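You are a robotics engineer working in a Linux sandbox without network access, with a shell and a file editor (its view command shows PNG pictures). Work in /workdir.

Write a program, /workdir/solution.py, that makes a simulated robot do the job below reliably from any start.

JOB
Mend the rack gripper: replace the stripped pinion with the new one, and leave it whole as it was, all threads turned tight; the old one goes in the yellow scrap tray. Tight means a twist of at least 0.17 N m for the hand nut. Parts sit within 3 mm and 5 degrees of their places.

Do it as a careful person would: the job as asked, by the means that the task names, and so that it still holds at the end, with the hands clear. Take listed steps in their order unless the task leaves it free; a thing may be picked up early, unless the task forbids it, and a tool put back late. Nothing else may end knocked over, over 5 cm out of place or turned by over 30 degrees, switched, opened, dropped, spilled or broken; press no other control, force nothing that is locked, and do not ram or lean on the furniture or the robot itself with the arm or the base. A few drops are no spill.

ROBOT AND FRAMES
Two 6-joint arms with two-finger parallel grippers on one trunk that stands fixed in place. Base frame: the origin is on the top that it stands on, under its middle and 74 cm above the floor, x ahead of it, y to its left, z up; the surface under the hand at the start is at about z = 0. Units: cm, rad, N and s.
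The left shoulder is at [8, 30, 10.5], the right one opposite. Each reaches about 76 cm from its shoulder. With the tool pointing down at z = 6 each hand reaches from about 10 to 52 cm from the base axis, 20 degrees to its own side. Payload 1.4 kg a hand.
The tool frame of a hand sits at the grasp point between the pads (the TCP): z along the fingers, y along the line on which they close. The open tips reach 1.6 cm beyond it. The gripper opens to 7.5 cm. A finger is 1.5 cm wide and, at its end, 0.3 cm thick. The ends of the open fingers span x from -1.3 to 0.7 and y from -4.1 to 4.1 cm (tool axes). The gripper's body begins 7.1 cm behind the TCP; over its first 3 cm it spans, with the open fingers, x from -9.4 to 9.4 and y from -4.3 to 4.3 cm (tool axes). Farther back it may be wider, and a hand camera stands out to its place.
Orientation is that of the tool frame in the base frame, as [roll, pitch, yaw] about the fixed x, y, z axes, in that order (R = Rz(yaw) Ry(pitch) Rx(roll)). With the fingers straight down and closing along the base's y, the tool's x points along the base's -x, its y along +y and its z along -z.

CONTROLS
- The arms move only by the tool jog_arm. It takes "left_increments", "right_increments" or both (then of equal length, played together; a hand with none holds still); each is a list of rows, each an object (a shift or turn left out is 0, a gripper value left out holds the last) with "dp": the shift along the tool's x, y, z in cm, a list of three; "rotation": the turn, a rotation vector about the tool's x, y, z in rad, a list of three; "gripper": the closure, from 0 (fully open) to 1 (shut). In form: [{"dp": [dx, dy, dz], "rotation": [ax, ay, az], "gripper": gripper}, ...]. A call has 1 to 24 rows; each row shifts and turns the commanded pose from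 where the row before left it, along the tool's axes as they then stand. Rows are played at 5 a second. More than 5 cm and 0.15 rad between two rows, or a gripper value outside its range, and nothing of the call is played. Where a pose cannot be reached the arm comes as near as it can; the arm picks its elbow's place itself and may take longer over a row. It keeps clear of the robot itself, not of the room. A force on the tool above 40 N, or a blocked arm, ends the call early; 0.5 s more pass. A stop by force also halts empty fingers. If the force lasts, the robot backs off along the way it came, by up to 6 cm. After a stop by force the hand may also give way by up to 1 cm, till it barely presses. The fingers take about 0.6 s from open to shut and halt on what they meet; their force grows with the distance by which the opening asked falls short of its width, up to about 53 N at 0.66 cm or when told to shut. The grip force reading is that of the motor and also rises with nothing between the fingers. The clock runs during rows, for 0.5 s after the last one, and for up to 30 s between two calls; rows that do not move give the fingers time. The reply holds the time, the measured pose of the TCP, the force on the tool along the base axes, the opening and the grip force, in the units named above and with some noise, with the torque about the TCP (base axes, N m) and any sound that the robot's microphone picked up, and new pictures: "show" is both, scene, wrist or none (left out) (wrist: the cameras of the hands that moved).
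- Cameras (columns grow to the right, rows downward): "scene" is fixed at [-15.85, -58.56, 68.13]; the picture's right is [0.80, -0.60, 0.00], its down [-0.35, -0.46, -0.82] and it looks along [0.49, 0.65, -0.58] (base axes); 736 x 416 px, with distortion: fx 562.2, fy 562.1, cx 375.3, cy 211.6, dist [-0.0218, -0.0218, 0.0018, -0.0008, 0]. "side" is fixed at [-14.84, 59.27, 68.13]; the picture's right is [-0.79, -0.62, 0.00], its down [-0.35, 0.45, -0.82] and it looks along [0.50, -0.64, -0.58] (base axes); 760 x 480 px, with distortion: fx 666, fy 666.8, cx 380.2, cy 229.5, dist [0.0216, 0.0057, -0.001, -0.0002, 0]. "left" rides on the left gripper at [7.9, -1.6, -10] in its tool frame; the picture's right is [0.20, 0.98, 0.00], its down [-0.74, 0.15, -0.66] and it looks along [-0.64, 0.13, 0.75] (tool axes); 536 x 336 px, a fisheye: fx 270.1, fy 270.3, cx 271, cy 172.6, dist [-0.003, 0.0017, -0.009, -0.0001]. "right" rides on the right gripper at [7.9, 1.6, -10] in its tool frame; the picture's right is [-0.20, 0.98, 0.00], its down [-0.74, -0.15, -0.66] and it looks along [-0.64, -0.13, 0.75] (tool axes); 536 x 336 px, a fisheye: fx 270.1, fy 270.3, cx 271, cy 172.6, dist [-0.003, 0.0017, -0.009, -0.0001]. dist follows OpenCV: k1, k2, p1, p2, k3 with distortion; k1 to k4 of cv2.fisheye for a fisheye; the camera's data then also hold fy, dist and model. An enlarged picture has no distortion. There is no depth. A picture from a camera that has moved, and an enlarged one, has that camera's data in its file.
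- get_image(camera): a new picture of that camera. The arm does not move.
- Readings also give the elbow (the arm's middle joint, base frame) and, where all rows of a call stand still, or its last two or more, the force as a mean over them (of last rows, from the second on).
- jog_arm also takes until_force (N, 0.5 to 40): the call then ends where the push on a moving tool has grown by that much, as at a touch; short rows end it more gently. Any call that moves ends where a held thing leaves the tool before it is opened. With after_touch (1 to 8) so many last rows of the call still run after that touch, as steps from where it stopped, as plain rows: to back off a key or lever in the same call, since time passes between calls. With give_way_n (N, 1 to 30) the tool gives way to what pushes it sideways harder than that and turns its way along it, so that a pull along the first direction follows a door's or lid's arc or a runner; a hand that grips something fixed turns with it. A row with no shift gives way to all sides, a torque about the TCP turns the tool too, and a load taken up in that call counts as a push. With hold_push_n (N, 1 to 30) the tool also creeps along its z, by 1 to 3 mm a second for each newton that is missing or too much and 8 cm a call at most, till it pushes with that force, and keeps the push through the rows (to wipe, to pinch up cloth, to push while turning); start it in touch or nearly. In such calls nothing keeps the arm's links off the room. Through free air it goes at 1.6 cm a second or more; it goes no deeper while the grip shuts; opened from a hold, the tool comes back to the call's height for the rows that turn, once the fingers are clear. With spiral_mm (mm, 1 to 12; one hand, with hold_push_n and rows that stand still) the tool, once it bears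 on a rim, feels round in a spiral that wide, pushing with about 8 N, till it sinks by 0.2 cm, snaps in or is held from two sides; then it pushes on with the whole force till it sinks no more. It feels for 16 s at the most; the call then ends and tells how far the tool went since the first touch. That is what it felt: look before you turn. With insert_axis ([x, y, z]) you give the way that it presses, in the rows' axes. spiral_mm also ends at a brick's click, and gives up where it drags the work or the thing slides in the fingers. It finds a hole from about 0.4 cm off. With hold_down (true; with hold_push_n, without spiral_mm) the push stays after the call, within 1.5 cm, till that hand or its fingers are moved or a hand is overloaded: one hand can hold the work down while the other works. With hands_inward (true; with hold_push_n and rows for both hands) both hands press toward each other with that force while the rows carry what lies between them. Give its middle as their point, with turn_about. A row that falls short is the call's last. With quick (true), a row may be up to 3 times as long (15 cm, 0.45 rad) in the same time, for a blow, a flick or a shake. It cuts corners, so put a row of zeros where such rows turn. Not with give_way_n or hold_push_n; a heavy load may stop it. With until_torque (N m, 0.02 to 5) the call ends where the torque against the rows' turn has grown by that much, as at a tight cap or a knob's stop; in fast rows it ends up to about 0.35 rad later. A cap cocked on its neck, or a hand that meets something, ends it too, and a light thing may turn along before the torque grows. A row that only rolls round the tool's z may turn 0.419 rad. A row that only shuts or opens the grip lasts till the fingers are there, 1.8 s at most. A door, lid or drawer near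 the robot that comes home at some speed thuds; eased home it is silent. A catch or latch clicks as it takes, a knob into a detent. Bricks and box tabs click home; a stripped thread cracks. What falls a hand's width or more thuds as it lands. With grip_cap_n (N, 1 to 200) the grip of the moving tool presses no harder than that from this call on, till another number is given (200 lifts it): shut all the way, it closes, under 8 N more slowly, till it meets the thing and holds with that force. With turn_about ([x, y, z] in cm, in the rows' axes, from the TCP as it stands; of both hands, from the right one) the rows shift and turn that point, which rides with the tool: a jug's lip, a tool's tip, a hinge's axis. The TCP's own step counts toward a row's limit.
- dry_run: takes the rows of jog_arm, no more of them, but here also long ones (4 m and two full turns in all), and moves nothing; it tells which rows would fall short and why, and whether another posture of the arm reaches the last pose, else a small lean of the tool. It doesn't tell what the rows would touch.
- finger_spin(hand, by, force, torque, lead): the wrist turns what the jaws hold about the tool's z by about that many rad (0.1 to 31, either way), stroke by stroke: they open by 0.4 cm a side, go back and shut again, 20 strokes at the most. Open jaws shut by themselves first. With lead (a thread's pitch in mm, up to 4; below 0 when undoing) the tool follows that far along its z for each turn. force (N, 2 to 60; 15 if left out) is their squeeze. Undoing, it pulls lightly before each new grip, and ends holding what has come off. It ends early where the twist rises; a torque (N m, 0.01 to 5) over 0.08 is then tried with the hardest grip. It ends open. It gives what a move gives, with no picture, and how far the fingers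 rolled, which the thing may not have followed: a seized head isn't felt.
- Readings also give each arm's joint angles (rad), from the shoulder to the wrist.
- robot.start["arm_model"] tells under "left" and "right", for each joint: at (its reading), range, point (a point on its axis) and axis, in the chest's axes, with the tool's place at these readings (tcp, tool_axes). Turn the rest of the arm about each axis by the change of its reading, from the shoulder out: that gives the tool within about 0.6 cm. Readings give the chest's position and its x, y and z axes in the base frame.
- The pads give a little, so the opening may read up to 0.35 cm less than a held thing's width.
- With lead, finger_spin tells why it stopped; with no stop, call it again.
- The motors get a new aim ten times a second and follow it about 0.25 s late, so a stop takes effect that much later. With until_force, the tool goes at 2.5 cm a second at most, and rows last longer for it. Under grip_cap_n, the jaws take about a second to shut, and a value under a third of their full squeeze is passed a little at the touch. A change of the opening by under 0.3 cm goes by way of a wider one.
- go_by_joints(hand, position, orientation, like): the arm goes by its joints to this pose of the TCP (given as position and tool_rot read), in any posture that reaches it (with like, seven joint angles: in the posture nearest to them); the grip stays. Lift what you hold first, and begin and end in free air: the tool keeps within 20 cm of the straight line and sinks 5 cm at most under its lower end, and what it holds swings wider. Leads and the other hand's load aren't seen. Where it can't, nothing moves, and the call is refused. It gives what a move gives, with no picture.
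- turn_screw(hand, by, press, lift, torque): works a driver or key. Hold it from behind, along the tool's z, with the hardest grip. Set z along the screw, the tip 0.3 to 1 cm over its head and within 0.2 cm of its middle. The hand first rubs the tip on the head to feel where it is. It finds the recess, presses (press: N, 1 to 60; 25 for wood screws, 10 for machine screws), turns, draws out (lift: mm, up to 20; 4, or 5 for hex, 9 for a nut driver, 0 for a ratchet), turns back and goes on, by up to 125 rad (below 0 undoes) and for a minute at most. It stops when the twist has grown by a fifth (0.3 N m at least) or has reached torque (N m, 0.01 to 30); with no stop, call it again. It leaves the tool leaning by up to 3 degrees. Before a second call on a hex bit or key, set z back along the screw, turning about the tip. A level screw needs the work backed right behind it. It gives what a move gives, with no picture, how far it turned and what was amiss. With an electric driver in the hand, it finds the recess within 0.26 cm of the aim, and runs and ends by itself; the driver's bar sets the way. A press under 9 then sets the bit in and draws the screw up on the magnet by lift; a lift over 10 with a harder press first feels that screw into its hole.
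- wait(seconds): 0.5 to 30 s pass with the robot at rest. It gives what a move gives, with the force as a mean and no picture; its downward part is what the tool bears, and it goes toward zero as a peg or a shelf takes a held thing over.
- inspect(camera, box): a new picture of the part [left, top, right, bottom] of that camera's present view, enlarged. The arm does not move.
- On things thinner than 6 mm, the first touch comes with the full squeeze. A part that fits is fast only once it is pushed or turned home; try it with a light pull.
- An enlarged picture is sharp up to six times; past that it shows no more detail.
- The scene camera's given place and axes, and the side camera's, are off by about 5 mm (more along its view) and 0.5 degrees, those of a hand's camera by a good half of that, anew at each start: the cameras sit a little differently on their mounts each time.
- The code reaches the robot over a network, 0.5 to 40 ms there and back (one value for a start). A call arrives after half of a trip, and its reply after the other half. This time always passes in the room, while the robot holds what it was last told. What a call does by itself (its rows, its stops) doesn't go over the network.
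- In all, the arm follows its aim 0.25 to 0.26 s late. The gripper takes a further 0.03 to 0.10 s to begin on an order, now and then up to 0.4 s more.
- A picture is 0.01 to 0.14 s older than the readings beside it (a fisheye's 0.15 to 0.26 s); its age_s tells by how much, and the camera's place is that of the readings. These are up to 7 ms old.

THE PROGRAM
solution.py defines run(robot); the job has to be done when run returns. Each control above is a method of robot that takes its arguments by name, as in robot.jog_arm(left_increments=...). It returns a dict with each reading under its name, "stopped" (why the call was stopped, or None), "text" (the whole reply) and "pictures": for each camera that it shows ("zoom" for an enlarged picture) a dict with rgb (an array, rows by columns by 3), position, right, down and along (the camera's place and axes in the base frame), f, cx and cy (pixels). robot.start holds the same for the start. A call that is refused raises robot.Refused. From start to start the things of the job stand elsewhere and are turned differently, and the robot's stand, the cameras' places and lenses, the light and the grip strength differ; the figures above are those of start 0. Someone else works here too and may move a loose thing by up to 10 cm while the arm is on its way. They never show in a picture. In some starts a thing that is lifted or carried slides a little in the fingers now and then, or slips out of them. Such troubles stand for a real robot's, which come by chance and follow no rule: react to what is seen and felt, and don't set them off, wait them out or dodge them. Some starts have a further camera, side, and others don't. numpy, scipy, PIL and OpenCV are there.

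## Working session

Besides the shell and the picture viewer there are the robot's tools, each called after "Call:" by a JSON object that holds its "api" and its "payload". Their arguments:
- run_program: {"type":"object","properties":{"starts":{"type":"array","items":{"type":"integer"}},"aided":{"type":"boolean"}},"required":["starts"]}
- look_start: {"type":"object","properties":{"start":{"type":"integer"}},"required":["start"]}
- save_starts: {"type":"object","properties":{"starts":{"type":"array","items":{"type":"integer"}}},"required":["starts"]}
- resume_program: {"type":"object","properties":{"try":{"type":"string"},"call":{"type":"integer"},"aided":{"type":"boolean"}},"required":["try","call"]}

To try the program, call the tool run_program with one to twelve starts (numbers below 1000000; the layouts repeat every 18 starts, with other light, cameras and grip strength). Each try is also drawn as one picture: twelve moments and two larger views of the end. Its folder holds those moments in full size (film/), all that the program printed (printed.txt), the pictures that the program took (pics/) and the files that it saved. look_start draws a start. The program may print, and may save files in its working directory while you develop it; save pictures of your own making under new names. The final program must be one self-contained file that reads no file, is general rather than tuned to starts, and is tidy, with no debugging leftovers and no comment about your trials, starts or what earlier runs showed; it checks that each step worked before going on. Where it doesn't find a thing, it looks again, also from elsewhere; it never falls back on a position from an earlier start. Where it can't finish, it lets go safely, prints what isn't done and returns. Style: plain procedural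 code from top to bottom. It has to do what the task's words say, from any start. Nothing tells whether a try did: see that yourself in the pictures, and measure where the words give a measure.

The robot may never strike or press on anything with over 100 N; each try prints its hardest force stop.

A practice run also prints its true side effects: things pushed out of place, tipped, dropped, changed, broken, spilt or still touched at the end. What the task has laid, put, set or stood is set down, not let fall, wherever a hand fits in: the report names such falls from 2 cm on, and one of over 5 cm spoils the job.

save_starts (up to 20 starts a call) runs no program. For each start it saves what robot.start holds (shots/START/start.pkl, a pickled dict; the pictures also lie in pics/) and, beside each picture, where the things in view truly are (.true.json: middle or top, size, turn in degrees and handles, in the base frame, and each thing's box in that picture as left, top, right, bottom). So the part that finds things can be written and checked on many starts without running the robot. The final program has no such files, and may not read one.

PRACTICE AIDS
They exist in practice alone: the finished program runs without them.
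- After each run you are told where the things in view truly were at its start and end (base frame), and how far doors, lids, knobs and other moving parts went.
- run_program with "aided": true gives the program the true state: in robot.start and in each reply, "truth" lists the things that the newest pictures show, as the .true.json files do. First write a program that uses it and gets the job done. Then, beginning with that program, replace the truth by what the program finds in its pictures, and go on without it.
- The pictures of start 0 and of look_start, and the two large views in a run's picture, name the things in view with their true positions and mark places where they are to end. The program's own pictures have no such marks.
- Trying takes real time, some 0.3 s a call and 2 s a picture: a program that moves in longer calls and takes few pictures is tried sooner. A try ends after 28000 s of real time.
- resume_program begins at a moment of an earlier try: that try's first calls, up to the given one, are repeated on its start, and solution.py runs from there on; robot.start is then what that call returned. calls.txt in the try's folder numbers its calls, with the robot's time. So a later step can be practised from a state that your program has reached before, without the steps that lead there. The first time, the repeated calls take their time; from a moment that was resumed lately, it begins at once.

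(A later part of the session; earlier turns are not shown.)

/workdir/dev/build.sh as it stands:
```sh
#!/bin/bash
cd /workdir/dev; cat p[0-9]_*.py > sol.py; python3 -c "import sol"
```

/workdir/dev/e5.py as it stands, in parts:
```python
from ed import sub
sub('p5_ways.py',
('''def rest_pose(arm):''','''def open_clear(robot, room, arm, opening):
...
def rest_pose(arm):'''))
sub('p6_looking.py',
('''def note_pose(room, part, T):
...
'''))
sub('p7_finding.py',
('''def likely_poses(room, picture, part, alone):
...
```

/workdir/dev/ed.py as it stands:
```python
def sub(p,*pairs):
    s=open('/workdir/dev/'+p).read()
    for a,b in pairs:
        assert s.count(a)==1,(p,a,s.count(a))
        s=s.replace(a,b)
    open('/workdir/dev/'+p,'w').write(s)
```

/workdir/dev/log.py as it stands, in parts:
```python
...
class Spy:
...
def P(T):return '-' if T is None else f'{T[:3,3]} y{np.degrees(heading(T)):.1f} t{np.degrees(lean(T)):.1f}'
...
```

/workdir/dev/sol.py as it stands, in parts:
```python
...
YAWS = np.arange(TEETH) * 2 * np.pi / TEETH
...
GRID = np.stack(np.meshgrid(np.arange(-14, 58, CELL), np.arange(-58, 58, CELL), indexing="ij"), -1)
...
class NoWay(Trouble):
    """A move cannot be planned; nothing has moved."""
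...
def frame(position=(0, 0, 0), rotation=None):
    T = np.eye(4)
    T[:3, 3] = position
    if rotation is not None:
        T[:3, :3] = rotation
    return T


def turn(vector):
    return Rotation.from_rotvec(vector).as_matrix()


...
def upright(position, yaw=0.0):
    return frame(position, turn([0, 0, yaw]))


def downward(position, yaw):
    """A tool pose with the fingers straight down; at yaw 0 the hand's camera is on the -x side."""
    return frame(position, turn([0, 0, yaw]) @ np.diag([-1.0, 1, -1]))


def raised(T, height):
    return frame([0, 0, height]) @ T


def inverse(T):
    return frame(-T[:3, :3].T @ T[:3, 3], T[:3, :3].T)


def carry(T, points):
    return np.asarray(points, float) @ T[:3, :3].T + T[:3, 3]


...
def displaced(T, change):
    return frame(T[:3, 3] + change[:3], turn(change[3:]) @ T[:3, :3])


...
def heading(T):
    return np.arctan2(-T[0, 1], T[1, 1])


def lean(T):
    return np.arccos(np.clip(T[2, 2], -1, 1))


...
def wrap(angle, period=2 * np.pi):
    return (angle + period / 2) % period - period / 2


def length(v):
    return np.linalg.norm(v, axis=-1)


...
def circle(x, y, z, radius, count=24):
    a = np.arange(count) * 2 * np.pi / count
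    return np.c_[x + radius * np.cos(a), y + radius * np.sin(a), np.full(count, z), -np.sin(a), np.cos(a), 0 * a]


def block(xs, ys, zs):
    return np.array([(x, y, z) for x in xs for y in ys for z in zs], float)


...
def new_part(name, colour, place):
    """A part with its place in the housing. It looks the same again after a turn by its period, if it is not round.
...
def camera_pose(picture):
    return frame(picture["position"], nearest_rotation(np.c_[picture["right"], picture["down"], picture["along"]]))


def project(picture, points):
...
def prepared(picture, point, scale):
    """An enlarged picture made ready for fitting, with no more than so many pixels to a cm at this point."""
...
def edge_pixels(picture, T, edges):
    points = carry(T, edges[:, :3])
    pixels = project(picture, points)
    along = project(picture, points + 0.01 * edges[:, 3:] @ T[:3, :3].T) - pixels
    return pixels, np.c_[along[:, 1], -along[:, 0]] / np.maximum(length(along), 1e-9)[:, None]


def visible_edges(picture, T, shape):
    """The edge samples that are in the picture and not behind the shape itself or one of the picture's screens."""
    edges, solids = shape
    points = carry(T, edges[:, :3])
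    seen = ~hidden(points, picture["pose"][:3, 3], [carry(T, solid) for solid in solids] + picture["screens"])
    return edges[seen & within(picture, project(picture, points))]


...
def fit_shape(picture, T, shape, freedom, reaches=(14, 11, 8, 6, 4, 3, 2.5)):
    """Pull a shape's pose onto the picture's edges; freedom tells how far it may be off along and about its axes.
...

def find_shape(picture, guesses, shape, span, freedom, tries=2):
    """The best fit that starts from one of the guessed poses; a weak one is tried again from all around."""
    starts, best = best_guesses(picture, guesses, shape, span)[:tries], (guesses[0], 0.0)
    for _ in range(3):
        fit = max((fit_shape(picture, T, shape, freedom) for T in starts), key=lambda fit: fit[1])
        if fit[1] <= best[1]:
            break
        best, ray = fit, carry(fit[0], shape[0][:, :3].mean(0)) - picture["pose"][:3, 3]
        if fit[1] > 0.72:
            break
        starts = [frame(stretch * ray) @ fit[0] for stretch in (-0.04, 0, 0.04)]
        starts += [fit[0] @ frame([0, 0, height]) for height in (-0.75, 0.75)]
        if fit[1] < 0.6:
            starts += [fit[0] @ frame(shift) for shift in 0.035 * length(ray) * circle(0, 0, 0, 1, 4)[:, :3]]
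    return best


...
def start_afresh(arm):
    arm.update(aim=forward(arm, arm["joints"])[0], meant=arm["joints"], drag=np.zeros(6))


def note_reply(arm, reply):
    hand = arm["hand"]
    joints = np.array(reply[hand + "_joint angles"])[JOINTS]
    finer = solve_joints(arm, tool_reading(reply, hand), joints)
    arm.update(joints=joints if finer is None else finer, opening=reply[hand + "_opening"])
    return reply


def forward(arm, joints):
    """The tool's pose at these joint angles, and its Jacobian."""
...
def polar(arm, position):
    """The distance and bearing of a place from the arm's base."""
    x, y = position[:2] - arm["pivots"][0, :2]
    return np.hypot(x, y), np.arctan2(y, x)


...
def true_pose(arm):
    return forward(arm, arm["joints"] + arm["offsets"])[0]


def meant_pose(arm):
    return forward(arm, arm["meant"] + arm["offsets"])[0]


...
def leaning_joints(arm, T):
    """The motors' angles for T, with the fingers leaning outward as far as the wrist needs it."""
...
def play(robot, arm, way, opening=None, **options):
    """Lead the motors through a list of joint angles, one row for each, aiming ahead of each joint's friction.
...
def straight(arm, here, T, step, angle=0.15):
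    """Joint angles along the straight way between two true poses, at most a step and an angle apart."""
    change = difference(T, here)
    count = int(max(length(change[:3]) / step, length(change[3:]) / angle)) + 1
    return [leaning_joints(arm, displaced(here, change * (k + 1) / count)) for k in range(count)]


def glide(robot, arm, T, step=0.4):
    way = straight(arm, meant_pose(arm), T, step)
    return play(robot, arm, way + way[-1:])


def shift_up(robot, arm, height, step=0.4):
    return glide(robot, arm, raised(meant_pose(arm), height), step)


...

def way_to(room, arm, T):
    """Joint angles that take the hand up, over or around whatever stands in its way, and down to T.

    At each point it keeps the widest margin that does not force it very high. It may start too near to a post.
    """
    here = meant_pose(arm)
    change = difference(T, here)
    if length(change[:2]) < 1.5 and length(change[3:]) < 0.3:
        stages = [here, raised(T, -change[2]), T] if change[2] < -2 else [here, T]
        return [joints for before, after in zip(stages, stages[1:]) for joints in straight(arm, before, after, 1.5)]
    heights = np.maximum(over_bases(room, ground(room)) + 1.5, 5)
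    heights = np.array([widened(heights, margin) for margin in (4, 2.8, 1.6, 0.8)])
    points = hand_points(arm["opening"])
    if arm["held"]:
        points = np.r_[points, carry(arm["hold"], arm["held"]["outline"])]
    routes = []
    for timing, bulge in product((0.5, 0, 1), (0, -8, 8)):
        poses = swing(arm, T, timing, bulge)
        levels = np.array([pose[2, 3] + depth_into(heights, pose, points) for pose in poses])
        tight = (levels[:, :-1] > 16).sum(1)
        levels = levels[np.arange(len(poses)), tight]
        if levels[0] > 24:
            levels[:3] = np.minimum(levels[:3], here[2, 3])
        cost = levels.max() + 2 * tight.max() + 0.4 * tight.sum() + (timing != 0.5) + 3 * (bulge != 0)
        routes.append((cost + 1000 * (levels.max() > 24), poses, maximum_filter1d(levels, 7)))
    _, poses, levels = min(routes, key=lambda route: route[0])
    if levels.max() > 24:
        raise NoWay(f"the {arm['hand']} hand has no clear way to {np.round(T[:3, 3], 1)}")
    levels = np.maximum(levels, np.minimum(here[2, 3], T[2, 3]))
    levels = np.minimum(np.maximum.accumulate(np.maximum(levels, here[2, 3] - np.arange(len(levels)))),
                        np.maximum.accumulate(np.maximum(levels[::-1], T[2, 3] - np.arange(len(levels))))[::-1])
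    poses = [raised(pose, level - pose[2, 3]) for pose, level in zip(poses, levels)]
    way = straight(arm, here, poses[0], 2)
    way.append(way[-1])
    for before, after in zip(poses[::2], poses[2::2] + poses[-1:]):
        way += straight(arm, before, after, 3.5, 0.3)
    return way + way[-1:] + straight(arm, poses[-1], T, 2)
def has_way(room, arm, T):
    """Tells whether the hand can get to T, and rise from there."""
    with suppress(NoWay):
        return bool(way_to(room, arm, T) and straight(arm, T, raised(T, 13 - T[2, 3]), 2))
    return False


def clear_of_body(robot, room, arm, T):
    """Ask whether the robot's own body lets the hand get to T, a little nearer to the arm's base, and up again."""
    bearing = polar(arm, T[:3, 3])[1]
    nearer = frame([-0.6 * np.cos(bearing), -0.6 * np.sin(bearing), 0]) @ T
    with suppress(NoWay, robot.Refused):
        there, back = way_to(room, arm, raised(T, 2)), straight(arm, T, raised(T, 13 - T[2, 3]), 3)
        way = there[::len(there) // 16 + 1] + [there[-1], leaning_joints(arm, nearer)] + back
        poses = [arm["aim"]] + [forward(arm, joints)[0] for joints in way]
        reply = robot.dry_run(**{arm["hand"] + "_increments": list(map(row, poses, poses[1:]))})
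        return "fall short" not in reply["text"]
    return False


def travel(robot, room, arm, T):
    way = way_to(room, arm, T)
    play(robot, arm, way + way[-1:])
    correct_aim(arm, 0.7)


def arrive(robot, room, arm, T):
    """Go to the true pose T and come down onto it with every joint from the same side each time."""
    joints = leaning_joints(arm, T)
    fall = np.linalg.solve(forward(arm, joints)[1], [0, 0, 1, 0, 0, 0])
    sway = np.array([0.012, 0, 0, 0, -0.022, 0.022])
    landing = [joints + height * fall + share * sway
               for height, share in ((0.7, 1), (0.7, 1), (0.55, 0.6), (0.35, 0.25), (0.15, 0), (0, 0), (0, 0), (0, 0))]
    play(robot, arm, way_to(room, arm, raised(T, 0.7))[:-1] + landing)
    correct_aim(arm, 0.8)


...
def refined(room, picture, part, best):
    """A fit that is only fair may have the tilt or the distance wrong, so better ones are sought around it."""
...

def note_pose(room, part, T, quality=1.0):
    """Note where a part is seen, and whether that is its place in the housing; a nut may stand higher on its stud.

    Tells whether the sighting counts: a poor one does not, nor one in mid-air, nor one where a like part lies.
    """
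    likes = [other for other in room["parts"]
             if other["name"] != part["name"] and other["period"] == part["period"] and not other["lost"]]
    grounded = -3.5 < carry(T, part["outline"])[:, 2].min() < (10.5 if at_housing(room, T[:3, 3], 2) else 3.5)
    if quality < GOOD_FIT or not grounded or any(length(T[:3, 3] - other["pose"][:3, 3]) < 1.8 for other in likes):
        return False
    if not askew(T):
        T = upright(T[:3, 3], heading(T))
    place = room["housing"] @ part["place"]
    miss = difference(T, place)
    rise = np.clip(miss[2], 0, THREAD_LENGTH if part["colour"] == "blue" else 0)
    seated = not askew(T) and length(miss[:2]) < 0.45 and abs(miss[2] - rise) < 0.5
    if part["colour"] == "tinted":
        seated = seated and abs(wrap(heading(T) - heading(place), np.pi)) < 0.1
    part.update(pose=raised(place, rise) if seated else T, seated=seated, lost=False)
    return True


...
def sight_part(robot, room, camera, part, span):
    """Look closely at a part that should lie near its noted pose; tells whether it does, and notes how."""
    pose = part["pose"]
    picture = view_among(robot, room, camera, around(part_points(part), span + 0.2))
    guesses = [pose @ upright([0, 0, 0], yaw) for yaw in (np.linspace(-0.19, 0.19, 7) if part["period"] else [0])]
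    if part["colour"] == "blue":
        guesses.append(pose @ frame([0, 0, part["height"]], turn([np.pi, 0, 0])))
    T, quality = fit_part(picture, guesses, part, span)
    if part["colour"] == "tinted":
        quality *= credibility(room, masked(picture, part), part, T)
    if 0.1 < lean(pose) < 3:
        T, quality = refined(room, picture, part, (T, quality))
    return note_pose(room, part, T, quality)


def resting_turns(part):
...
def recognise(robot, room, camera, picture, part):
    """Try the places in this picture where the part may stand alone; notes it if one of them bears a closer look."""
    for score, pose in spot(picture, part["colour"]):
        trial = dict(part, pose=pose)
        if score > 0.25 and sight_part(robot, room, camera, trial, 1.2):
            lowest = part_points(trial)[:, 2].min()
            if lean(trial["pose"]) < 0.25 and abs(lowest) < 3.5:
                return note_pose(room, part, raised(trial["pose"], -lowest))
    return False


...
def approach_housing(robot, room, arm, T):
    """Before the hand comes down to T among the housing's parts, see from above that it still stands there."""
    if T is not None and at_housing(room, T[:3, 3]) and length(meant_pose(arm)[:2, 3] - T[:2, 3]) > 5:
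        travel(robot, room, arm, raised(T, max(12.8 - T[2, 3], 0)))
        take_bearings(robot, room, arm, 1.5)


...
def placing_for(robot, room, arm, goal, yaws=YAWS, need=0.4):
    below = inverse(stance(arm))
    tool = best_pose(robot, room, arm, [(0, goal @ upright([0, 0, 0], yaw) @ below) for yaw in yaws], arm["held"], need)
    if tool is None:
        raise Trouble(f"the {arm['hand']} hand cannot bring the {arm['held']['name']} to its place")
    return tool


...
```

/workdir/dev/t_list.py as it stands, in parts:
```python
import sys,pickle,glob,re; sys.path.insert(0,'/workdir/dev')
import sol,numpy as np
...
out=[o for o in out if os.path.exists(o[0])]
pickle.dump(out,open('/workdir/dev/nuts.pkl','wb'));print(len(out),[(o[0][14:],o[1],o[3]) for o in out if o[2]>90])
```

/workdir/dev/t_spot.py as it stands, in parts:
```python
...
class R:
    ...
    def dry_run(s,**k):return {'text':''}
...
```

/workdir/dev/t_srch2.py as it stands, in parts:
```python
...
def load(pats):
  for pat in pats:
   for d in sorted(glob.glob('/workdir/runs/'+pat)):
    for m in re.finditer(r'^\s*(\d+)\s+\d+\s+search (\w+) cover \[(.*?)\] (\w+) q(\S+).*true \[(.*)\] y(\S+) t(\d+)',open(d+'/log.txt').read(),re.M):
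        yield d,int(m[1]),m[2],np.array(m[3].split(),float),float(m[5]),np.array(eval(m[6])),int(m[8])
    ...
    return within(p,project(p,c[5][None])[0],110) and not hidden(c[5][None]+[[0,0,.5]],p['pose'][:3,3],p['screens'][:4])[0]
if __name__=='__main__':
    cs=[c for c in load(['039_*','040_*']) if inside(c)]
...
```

```bash
cd /workdir; sed -n '/^def prepared/,/^def edge_pixels/p' dev/p3_vision.py | head -50; cat > dev/t_flip.py <<'E'
import sys,pickle; sys.path.insert(0,'/workdir/dev')
from sol import *
from multiprocessing import Pool
nut=new_part('n','blue',(0,0,0))
def borne(picture,T,edges):
    edges=visible_edges(picture,T,(edges,[]))
    if len(edges)<5:return 0
    pixels,normals=edge_pixels(picture,T,edges);best=0
    for du,dv in product(range(-4,5),repeat=2):
        u,v=np.round(pixels+[du,dv]).astype(int).T
        u=np.clip(u,0,picture['field'].shape[1]-1);v=np.clip(v,0,picture['field'].shape[0]-1)
        best=max(best,((picture['field'][v,u]@[1,-1j])*(normals@[1,1j])**2).real.mean())
    return best
def one(o):
    try:
        pic,g,r,_=pickle.load(open(o[0],'rb'));T=r[0]
        pic=prepared(dict(pic,rgb=pic['rgb'].astype('f4')),T[:3,3],75)
        if T[2,2]<0:T=T@frame([0,0,1.74],turn([np.pi,0,0]))
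        T,q=fit_shape(pic,T,(nut['shape'][0][np.r_[0:48,68:116]],nut['shape'][1]),[1,1,1,.02,.02,.001],(6,4,3,2.5))
        a=borne(pic,T,circle(0,0,1.3,.336,20));b=borne(pic,T,circle(0,0,1.74,.7,30));c=borne(pic,T,circle(0,0,1.74,.336,20));d=borne(pic,T,circle(0,0,1.3,.7,30))
        pts=np.vstack([circle(0,0,1.3,rr,24) for rr in(.5,.65,.8,.95)]);pts=visible_edges(pic,T,(pts,[]))
        u,v=project(pic,carry(T,pts[:,:3])).astype(int).T;bl=cv2.blur(pic['rgb'],(3,3))[v,u,2];lo,m,hi=np.percentile(bl,[8,50,92])
        return o[0][14:],o[1],o[2],o[3],r[1],q,a,b,c,d,(hi-lo)/(m+5),pic['f']/length(T[:3,3]-pic['pose'][:3,3])
    except Exception as e:return None
if __name__=='__main__':
    rs=[r for r in Pool(8).map(one,pickle.load(open('/workdir/dev/nuts.pkl','rb'))) if r]
    f=lambda r:print(r[0],r[1],r[2],r[3],' '.join('%.2f'%x for x in r[4:]))
    print('q0 q hole13 collar hole174 foot nonuni scale')
    for r in rs:
        if r[2]>90:f(r)
    up=[r for r in rs if r[2]<90 and r[1] in('left','right')];print('upright',len(up));print(np.percentile(np.array([r[4:] for r in up]),[0,2,10,50,90,98,100],axis=0).round(2))
    for r in sorted(up,key=lambda r:r[6]-r[7]-r[8])[:6]:f(r)
E
OMP_NUM_THREADS=1 OPENBLAS_NUM_THREADS=1 timeout 100 python dev/t_flip.py
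```

```text
def prepared(picture, point, scale):
    """An enlarged picture made ready for fitting, with no more than so many pixels to a cm at this point."""
    share = min(1, scale * length(point - picture["pose"][:3, 3]) / picture["f"])
    rgb = cv2.resize(picture["rgb"].astype(np.float32), None, fx=share, fy=share, interpolation=cv2.INTER_AREA)
    tones = np.sqrt(255 * rgb)
    return dict(picture, rgb=rgb, tones=tones, field=edge_field(tones), f=share * picture["f"],
                **{key: share * (picture[key] + 0.5) - 0.5 for key in ("cx", "cy")})


def edge_pixels(picture, T, edges):
q0 q hole13 collar hole174 foot nonuni scale
025_start22/f088.pkl left 180 0.0 0.74 0.87 0.10 0.34 0.96 0.36 0.73 72.26
025_start22/f328.pkl left 180 0.0 0.70 0.84 0.14 0.57 0.61 0.44 1.95 52.43
025_start22/f330.pkl left 180 0.0 0.75 0.90 0.13 0.31 0.66 0.25 0.93 72.76
025_start22/f332.pkl left 180 0.0 0.76 0.93 0.17 0.30 0.69 0.30 0.90 72.70
025_start22/f341.pkl scene 180 179.3 0.72 0.00 0.00 0.50 0.93 0.43 0.80 72.87
025_start22/f345.pkl left 180 0.0 0.72 0.87 0.28 0.40 0.98 0.40 0.79 67.16
025_start22/f348.pkl left 180 0.0 0.73 0.90 0.19 0.50 0.73 0.41 0.87 45.52
025_start22/f350.pkl left 180 0.0 0.75 0.91 0.14 0.43 0.81 0.38 1.47 73.02
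025_start32/f058.pkl scene 180 0.0 0.68 0.84 0.10 0.33 0.95 0.37 1.24 73.50
025_start32/f062.pkl left 180 0.0 0.78 0.95 0.12 0.33 0.74 0.41 1.50 45.85
025_start32/f064.pkl left 180 0.0 0.72 0.85 0.18 0.20 0.44 0.16 0.81 72.82
025_start32/f079.pkl left 180 0.0 0.72 0.83 0.16 0.28 0.37 0.22 0.77 72.29
041_start0/f128.pkl side 180 0.0 0.56 0.68 0.15 0.54 0.97 0.27 1.28 73.80
041_start0/f131.pkl left 180 0.0 0.72 0.85 0.11 0.61 0.44 0.39 1.20 51.90
041_start0/f133.pkl left 180 0.0 0.81 0.95 0.17 0.39 0.57 0.17 1.22 72.67
041_start0/f159.pkl left 180 0.0 0.71 0.85 0.28 0.32 0.73 0.22 1.01 68.93
041_start0/f219.pkl scene 180 0.0 0.59 0.72 0.21 0.47 0.95 0.13 1.14 72.77
041_start5/f624.pkl right 180 0.0 0.70 0.83 0.19 0.24 0.73 0.15 1.33 72.20
041_start5/f626.pkl right 180 0.0 0.75 0.92 0.20 0.34 0.74 0.31 1.07 45.12
041_start5/f628.pkl right 180 0.0 0.72 0.90 0.10 0.28 0.76 0.17 1.73 73.06
upright 281
[[4.600e-01 4.900e-01 0.000e+00 0.000e+00 0.000e+00 0.000e+00 0.000e+00
  4.352e+01]
 [5.400e-01 5.400e-01 2.200e-01 1.000e-02 0.000e+00 0.000e+00 3.000e-02
  4.481e+01]
 [8.000e-01 7.700e-01 5.700e-01 3.000e-02 0.000e+00 1.000e-02 1.300e-01
  4.613e+01]
 [8.700e-01 8.500e-01 8.400e-01 1.000e-01 1.000e-02 4.000e-02 3.300e-01
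  7.256e+01]
 [9.200e-01 9.000e-01 9.500e-01 2.500e-01 1.900e-01 1.400e-01 1.130e+00
  7.296e+01]
 [9.300e-01 9.100e-01 9.600e-01 3.300e-01 3.400e-01 1.900e-01 1.870e+00
  7.338e+01]
 [9.400e-01 9.200e-01 9.800e-01 4.100e-01 9.300e-01 3.100e-01 2.120e+00
  7.508e+01]]
025_start1/f137.pkl right 0 0.0 0.51 0.54 0.04 0.05 0.44 0.00 0.28 62.69
025_start1/f119.pkl right 0 0.0 0.55 0.54 0.00 0.03 0.00 0.03 0.33 62.70
025_start1/f110.pkl right 0 0.0 0.47 0.51 0.01 0.03 0.00 0.05 0.33 62.76
025_start1/f128.pkl right 0 0.0 0.52 0.54 0.00 0.01 0.00 0.00 0.32 62.77
025_start1/f072.pkl right 0 0.0 0.55 0.55 0.00 0.01 0.00 0.00 0.39 62.97
025_start24/f422.pkl left 0 7.1 0.88 0.86 0.95 0.01 0.93 0.02 0.19 70.70
```

```bash
cd /workdir/dev; grep -n "def askew" -A4 p1_geometry.py p3_vision.py p6_looking.py | head; python - <<'E'
from ed import sub
sub('p3_vision.py',('''def find_shape(picture''','''def edge_support(picture, T, edges):
    """How well a few edges lie on those of the picture, from 0 to 1; they may be some pixels off."""
    pixels, normals = edge_pixels(picture, T, visible_edges(picture, T, (edges, [])))
    if len(pixels) < 5:
        return 0.0
    spots = np.round(pixels + block(range(-4, 5), range(-4, 5), [0])[:, None, :2]).astype(np.float32)
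    field = cv2.remap(picture["field"], spots, None, cv2.INTER_NEAREST) @ [1, -1j]
    return (field * (normals @ [1, 1j]) ** 2).real.mean(1).max()


def find_shape(picture'''))
sub('p6_looking.py',('''def note_pose(room''','''def with_true_side(picture, nut, T):
    """The pose of a nut that lies flat, turned over if its collar and its bore show above the knob's rim."""
    over = frame([0, 0, 1.74], turn([np.pi, 0, 0]))
    edges, solids = nut["shape"]
    rims = edges[length(edges[:, :2]) > 1], solids
    knob, _ = fit_shape(picture, T if T[2, 2] > 0 else T @ over, rims, [1, 1, 1, 0.02, 0.02, 0.001], (6, 4, 3, 2.5))
    bore, high_bore, collar = (edge_support(picture, knob, circle(0, 0, z, radius, 24))
                               for z, radius in ((1.3, 0.336), (1.74, 0.336), (1.74, 0.7)))
    return knob @ over if high_bore > bore + 0.1 and collar > 0.14 else T


def note_pose(room'''),
('''        T, quality = refined(room, picture, part, (T, quality))
    return note_pose''','''        T, quality = refined(room, picture, part, (T, quality))
    if part["colour"] == "blue" and abs(T[2, 2]) > 0.9:
        T = with_true_side(picture, part, T)
    return note_pose'''))
sub('p7_finding.py',('''if lean(trial["pose"]) < 0.25 and''','''if abs(trial["pose"][2, 2]) > 0.97 and'''))
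E
cd ..; bash dev/build.sh; cat > dev/t_flip2.py <<'E'
import sys,pickle; sys.path.insert(0,'/workdir/dev')
from sol import *
from multiprocessing import Pool
nut=new_part('n','blue',(0,0,0))
def one(o):
    pic,g,r,_=pickle.load(open(o[0],'rb'));T=r[0]
    pic=prepared(dict(pic,rgb=pic['rgb'].astype('f4')),T[:3,3],75)
    return o[0][14:],o[1],o[2]>90,bool(with_true_side(pic,nut,T)[2,2]<0),bool(T[2,2]<0)
if __name__=='__main__':
    rs=Pool(8).map(one,pickle.load(open('/workdir/dev/nuts.pkl','rb')));print(len(rs),sum(r[2] for r in rs),[r for r in rs if r[2]!=r[3]])
E
OMP_NUM_THREADS=1 OPENBLAS_NUM_THREADS=1 timeout 100 python dev/t_flip2.py
cat > dev/drive_esc.py <<'E'
import sys; sys.path.insert(0,'/workdir/dev')
from log import *
import glob
def run(robot):
    try:
        print(robot.start['text'][:1500])
        room=pickle.load(open('/workdir/runs/041_start3/room145.pkl','rb'));arm=room['arms']['left'];note_reply(arm,robot.start);start_afresh(arm);arm['offsets']*=0
        here=meant_pose(arm);r,b=polar(arm,here[:3,3]);print(P(here),r,b,arm['joints'],arm['range'].T,arm['pivots'])
        for name,T in [('up',raised(here,13-here[2,3]))]+[(f'out{o} up{u} side{s} roll{ro}',frame([o*np.cos(b)-s*np.sin(b),o*np.sin(b)+s*np.cos(b),u])@displaced(here,np.r_[0,0,0,0,0,ro*wrap(b-heading(here))])) for o,u,s,ro in((4,0,0,0),(4,4,0,0),(0,0,4,0),(3,0,4,0),(0,0,0,.5),(0,-3,0,0))]:
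            try:
                poses=[arm['aim']]+[forward(arm,j)[0] for j in straight(arm,here,T,1)]
                t=robot.dry_run(left_increments=list(map(row,poses,poses[1:])))['text'];print(name,t[:260].replace('\n',' '))
            except Exception as e:print(name,repr(e))
    except Exception:traceback.print_exc(file=sys.stdout)
E
cp dev/drive_esc.py solution.py; awk '$1>=592 && $1<=626' runs/041_start5/log.txt | grep "sight\|hold\|search\|pick_up\|travel" | cut -c1-200
```

```text
p1_geometry.py:62:def askew(T):
p1_geometry.py-63-    return lean(T) > 0.1
p1_geometry.py-64-
p1_geometry.py-65-
p1_geometry.py-66-def wrap(angle, period=2 * np.pi):
315 20 []
596   965     travel right [20.57 -2.46 15.5 ] y62.1 t180.0 err [ 0.01 -0.13 -0.1  -0.8   0.19  0.19]
600   966   sight right far nut False q0.22 c0.98 [23.09  1.92  5.95] y81.2 t0.0 true [20.1, -0.3, 6.6] y-151 t0; [22.7, -2.2, 7.0] y134 t160
601   966   search right far nut [26.8 -0.4  1. ] True q0.58 [23.84 -2.18  7.29] y-58.1 t160.5 False true [20.1, -0.3, 6.6] y-151 t0; [22.7, -2.2, 7.0] y134 t160 10s
601   966 pick_up right far nut -3 False
605   982   sight right far nut True q0.54 c1.00 [23.21 -1.98  6.06] y121.9 t19.9 true [20.1, -0.3, 6.6] y-151 t0; [22.7, -2.2, 7.0] y134 t160
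608   994   sight right far nut True q0.61 c0.98 [23.19 -1.98  6.07] y126.9 t20.4 true [20.1, -0.3, 6.6] y-151 t0; [22.7, -2.2, 7.0] y134 t160
612  1012     travel right [13.76 -9.47  4.83] y152.5 t171.2 err [ 0.05  0.15  0.01 -0.17  0.01  0.21]
613  1012   hold True q0.63 [-0.11 -0.02  0.07  0.38  0.94  0.06] [13.97 -9.4   2.53] y-175.8 t1.0 true [20.1, -0.3, 6.6] y-151 t0; [13.3, -9.6, 3.5] y-167 t179
624  1024   sight right far nut True q0.70 c0.98 [13.94 -9.62 -0.32] y-175.8 t0.0 true [20.1, -0.3, 6.6] y-151 t0; [13.3, -9.8, 0.7] y-167 t180
624  1024 pick_up right far nut 0.4 True
626  1027   sight right far nut True q0.75 c0.98 [14.01 -9.53 -0.43] y-175.8 t0.0 true [20.1, -0.3, 6.6] y-151 t0; [13.3, -9.8, 0.7] y-167 t180
```

Call:
{"api": "resume_program", "payload": {"try": "047_start147", "call": 211, "aided": true}}

```text
start 147: the program ran to its end; ended at 388 s after 7 calls; force stops 0; side effects: grp pinion is still touched; picture: runs/048_start147/film.png
truly, at the start (base frame, cm): finger rack middle [24.7, 1.8, 7.0], turned -90.0 degrees; finger rack middle [23.3, -1.8, 7.0], turned 90.0 degrees; new pinion middle [0.7, 19.0, 1.2], turned 170.0 degrees; gear cover middle [24.0, 0.0, 5.6], turned -90.0 degrees; hand nut middle [20.7, 0.0, 6.6], turned -90.0 degrees; hand nut middle [27.3, 0.0, 6.6], turned -90.0 degrees; stripped pinion middle [24.0, 0.0, 5.3], turned -90.0 degrees; yellow scrap tray top [18.4, -20.3, 0.4], turned -79.0 degrees; scrap tray middle [18.4, -20.3, 1.5], turned -79.0 degrees; leaflet middle [46.1, -11.8, 13.3], turned -90.0 degrees; steel parts dish middle [58.0, 50.0, 2.1], turned -90.0 degrees; gripper housing middle [24.0, 0.0, 3.6], turned -90.0 degrees; parts bin middle [57.0, -52.0, 6.3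], turned -94.0 degrees
truly, at the end (base frame, cm): finger rack middle [24.7, 1.8, 7.0], turned -90.0 degrees; finger rack middle [23.3, -1.8, 7.0], turned 90.0 degrees; new pinion middle [6.4, 13.3, 8.1], turned 124.0 degrees; gear cover middle [25.9, 16.5, 0.4], turned -90.0 degrees; hand nut middle [14.6, 0.3, 0.7], turned -27.0 degrees; hand nut middle [14.8, 5.6, 0.7], turned -46.0 degrees; stripped pinion middle [18.7, -20.8, 1.6], turned -16.0 degrees; yellow scrap tray top [18.4, -20.3, 0.4], turned -79.0 degrees; scrap tray middle [18.4, -20.3, 1.5], turned -79.0 degrees; gripper housing middle [24.0, 0.0, 3.6], turned -90.0 degrees; leaflet middle [46.1, -11.8, 13.3], turned -90.0 degrees; parts bin middle [57.0, -52.0, 6.3], turned -94.0 degrees
w: [6.9, 31.6, 36.6]
left hand out of reach, approached as far as the arm can: row 10 (row 10: the arm would meet the robot's body; short by 0.7 cm and 0.07 rad)
right_position: [25.59, -31.84, 14.91]
right_tool_rot: [-3.121, 0.044, 3.119]
right_force: [-0.2, 0.0, -0.6]
right_moment: [-0.02, -0.02, 0.03]
right_opening: 7.49
right_grasp_force: 0.1
right_joint angles: [-0.068, -0.157, 0.0, 1.868, 1.386, 1.59, -0.045]
right_elbow: [3.9, -29.92, 36.6]
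left joints allow a turn about the tool's z of: [1.047, 0.0]
chest position: [0.01, 0.01, 10.49]
chest axes: [[1.0, 0.0, 0.0], [0.0, 1.0, 0.0], [0.0, 0.0, 1.0]]
[ 3.87 11.45 10.02] y-174.3 t165.0 18.650855424548332 -1.6847130760765303 [ 2.08 -0.15  2.13  1.3   1.79 -0.95] [[-2.58 -1.54  0.03 -1.54  0.03 -2.06]
 [ 3.02  2.06  3.05  1.54  3.11  2.06]] [[ 5.99 29.98  6.42]
 [ 7.99 29.96 10.51]
 [19.06 29.86 34.48]
 [44.27 29.62 35.45]
 [48.19 29.59 28.03]
 [44.22 29.59 24.52]]
up left hand would fall short: row 1, 2, 3 (row 1: the arm would meet the robot's body; short by 0.9 cm and 0.0 rad; no clear posture reaches the last pose from here; it does with the tool turned by [0.017, -0.262, 0.0] rad about the base axes)
out4 up0 side0 roll0 left hand would fall short: row 1, 2, 3, 4 (row 1: the arm would meet the robot's body; short by 1.0 cm and 0.0 rad; no clear posture reaches the last pose from here; it does with the tool turned by [-0.157, -0.209, -0.052] rad about the base axes)
out4 up4 side0 roll0 left hand would fall short: row 1, 2, 3, 4, 5, 6 (row 1: the arm would meet the robot's body; short by 1.0 cm and 0.0 rad; no clear posture reaches the last pose from here; it does with the tool turned by [-0.157, -0.209, -0.052] rad about the base axes)
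out0 up0 side4 roll0 left hand would fall short: row 1, 2, 3, 4 (row 1: the arm would meet the robot's body; short by 1.0 cm and 0.0 rad; another posture of the arm reaches the last pose)
out3 up0 side4 roll0 left hand would fall short: row 1, 2, 3, 4, 5, 6 (row 1: the arm would meet the robot's body; short by 0.8 cm and 0.0 rad; no clear posture reaches the last pose from here; it does with the tool turned by [-0.244, -0.017, -0.07] rad about the base axes)
out0 up0 side0 roll0.5 left hand would fall short: row 1, 2, 3, 4, 5 (row 1: the arm would meet the robot's body; short by 0.0 cm and 0.14 rad; no clear posture reaches the last pose from here; it does with the tool turned by [0.0, 0.262, 0.052] rad about the base axes)
out0 up-3 side0 roll0 every row is in reach
```

```bash
cd /workdir/dev; python - <<'E'
from ed import sub
sub('p5_ways.py',
('''def way_to(room, arm, T):
    """Joint angles that take the hand up, over or around whatever stands in its way, and down to T.

    At each point it keeps the widest margin that does not force it very high. It may start too near to a post.
    """''','''def ways_to(room, arm, T):
    """Yields lists of joint angles, the best first, that take the hand over or around what stands in its way to T.

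    At each point it keeps the widest margin that does not force it very high. It may start too near to a post.
    """'''),
('''        return [joints for before, after in zip(stages, stages[1:]) for joints in straight(arm, before, after, 1.5)]
''','''        yield [joints for before, after in zip(stages, stages[1:]) for joints in straight(arm, before, after, 1.5)]
        return
'''),
('''    _, poses, levels = min(routes, key=lambda route: route[0])
    if levels.max() > 24:
        raise NoWay(f"the {arm['hand']} hand has no clear way to {np.round(T[:3, 3], 1)}")
    levels = np.maximum(levels,''','''    for _, poses, levels in sorted(routes, key=lambda route: route[0]):
        if levels.max() > 24:
            raise NoWay(f"the {arm['hand']} hand has no clear way to {np.round(T[:3, 3], 1)}")
        yield way_over(arm, poses, levels)


def way_over(arm, poses, levels):
    """Joint angles that go up from the first pose, through all of them no lower than the levels, and to the last."""
    here, T = meant_pose(arm), poses[-1]
    levels = np.maximum(levels,'''),
('''        return bool(way_to(room, arm, T) and straight''','''        return bool(next(ways_to(room, arm, T)) and straight'''),
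('''def clear_of_body(robot''','''def playable(robot, arm, way):
    """Ask whether the robot's own body lets the arm go through these joint angles."""
    poses = [arm["aim"]] + [forward(arm, joints)[0] for joints in way]
    with suppress(robot.Refused):
        reply = robot.dry_run(**{arm["hand"] + "_increments": list(map(row, poses, poses[1:]))})
        return "fall short" not in reply["text"]
    return False


def way_to(robot, room, arm, T):
    """The best way to T; near the robot's own body, the best one that it does not block."""
    ways = ways_to(room, arm, T)
    best = next(ways)
    if min(forward(arm, joints)[0][0, 3] for joints in best) < 12:
        with suppress(NoWay):
            return next((way for way in chain([best], ways)
                         if playable(robot, arm, way[::len(way) // 23 + 1] + way[-1:])), best)
    return best


def clear_of_body(robot'''),
('''    """Ask whether the robot's own body lets the hand get to T, a little''','''    """Tells whether the robot's own body lets the hand get to T, a little'''),
('''    with suppress(NoWay, robot.Refused):
        there, back = way_to(room, arm, raised(T, 2)), straight(arm, T, raised(T, 13 - T[2, 3]), 3)
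        way = there[::len(there) // 16 + 1] + [there[-1], leaning_joints(arm, nearer)] + back
        poses = [arm["aim"]] + [forward(arm, joints)[0] for joints in way]
        reply = robot.dry_run(**{arm["hand"] + "_increments": list(map(row, poses, poses[1:]))})
        return "fall short" not in reply["text"]
''','''    with suppress(NoWay):
        there, back = next(ways_to(room, arm, raised(T, 2))), straight(arm, T, raised(T, 13 - T[2, 3]), 3)
        return playable(robot, arm, there[::len(there) // 16 + 1] + [there[-1], leaning_joints(arm, nearer)] + back)
'''),
('''    way = way_to(room, arm, T)
    play(robot, arm, way + way[-1:])''','''    way = way_to(robot, room, arm, T)
    play(robot, arm, way + way[-1:])'''),
('''way_to(room, arm, raised(T, 0.7))[:-1]''','''way_to(robot, room, arm, raised(T, 0.7))[:-1]'''))
E
cd ..; bash dev/build.sh; grep -n "way_to(" dev/sol.py; awk 'length>120' dev/sol.py
cat > dev/drive_esc.py <<'E'
import sys; sys.path.insert(0,'/workdir/dev')
from log import *
import json
def run(robot):
    try:
        room=pickle.load(open('/workdir/runs/041_start3/room145.pkl','rb'));arm=room['arms']['left']
        for a in room['arms'].values():note_reply(a,robot.start);start_afresh(a)
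        arm['offsets']*=0
        near,far,cover,old,new=room['parts']
        for p,xy in((near,(14.6,.3)),(far,(14.8,5.6)),(cover,(25.9,16.5)),(old,(18.7,-20.8))):p.update(pose=upright([*xy,0],0),seated=False,lost=False)
        for p in room['parts'][:4]:room['bare']|=length(GRID-p['pose'][:2,3])<7
        c=json.load(open('/workdir/runs/047_start147/pics/240_zoom.json'));hover=camera_pose(c)@inverse(arm['mount']);print('hover',P(hover),polar(arm,hover[:3,3]))
        new.update(squeezed=.8,lost=False);arm.update(held=new,hold=inverse(downward([0,0,2.9],0)))
        spy=Spy(robot,211);STATE['room']=room
        sol.shift_up(spy,arm,-2.5,1);sol.glide(spy,arm,raised(hover,3),1.5);sol.glide(spy,arm,hover,1);print('at',P(true_pose(arm)))
        for yaw in (None,-2,-1.2,-.4):
            T=raised(placing_for(spy,room,arm,room['housing']@new['place'],YAWS,-3),5.8) if yaw is None else downward([24,0,12.8],yaw)
            print('target',P(T))
            try:
                for way in ways_to(room,arm,T):
                    ps=np.array([forward(arm,j)[0][:3,3] for j in way]);print('  ',playable(robot,arm,way[::len(way)//23+1]+way[-1:]),len(way),ps[::4].round().astype(int).tolist()[:5])
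            except NoWay as e:print(e)
        sol.approach_housing(spy,room,arm,placing_for(spy,room,arm,room['housing']@new['place'],YAWS,-3));print('arrived',P(true_pose(arm)))
    except Exception:traceback.print_exc(file=sys.stdout)
E
cp dev/drive_esc.py solution.py
```

```text
864:def way_to(robot, room, arm, T):
886:    way = way_to(robot, room, arm, T)
898:    play(robot, arm, way_to(robot, room, arm, raised(T, 0.7))[:-1] + landing)
```

Call:
{"api": "resume_program", "payload": {"try": "047_start147", "call": 211, "aided": true}}

```text
start 147: the program ran to its end; ended at 402 s after 8 calls; force stops 0; side effects: grp pinion is still touched; picture: runs/049_start147/film.png
truly, at the start (base frame, cm): finger rack middle [24.7, 1.8, 7.0], turned -90.0 degrees; finger rack middle [23.3, -1.8, 7.0], turned 90.0 degrees; new pinion middle [0.7, 19.0, 1.2], turned 170.0 degrees; gear cover middle [24.0, 0.0, 5.6], turned -90.0 degrees; hand nut middle [20.7, 0.0, 6.6], turned -90.0 degrees; hand nut middle [27.3, 0.0, 6.6], turned -90.0 degrees; stripped pinion middle [24.0, 0.0, 5.3], turned -90.0 degrees; yellow scrap tray top [18.4, -20.3, 0.4], turned -79.0 degrees; scrap tray middle [18.4, -20.3, 1.5], turned -79.0 degrees; leaflet middle [46.1, -11.8, 13.3], turned -90.0 degrees; steel parts dish middle [58.0, 50.0, 2.1], turned -90.0 degrees; gripper housing middle [24.0, 0.0, 3.6], turned -90.0 degrees; parts bin middle [57.0, -52.0, 6.3], turned -94.0 degrees
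truly, at the end (base frame, cm): finger rack middle [24.7, 1.8, 7.0], turned -90.0 degrees; finger rack middle [23.3, -1.8, 7.0], turned 90.0 degrees; new pinion middle [24.5, 1.7, 11.1], turned 116.0 degrees; gear cover middle [25.9, 16.5, 0.4], turned -90.0 degrees; hand nut middle [14.6, 0.3, 0.7], turned -27.0 degrees; hand nut middle [14.8, 5.6, 0.7], turned -46.0 degrees; stripped pinion middle [18.7, -20.8, 1.6], turned -16.0 degrees; yellow scrap tray top [18.4, -20.3, 0.4], turned -79.0 degrees; gripper housing middle [24.0, 0.0, 3.6], turned -90.0 degrees; scrap tray middle [18.4, -20.3, 1.5], turned -79.0 degrees; leaflet middle [46.1, -11.8, 13.3], turned -90.0 degrees; parts bin middle [57.0, -52.0, 6.3], turned -94.0 degrees
hover [-2.1  16.19  4.44] y-129.4 t165.1 (np.float64(15.98560977575571), np.float64(-2.101645757431036))
at [-2.04 15.99  4.52] y-129.7 t165.2
target [23.69 -0.1  12.8 ] y179.0 t180.0
   True 31 [[-2, 16, 6], [-2, 14, 8], [1, 12, 8], [4, 11, 9], [7, 11, 9]]
the left hand has no clear way to [23.7 -0.1 12.8]
target [24.   0.  12.8] y-114.6 t180.0
the left hand has no clear way to [24.   0.  12.8]
target [24.   0.  12.8] y-68.8 t180.0
the left hand has no clear way to [24.   0.  12.8]
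target [24.   0.  12.8] y-22.9 t180.0
the left hand has no clear way to [24.   0.  12.8]
arrived [23.59 -1.15 12.7 ] y178.4 t177.0
```

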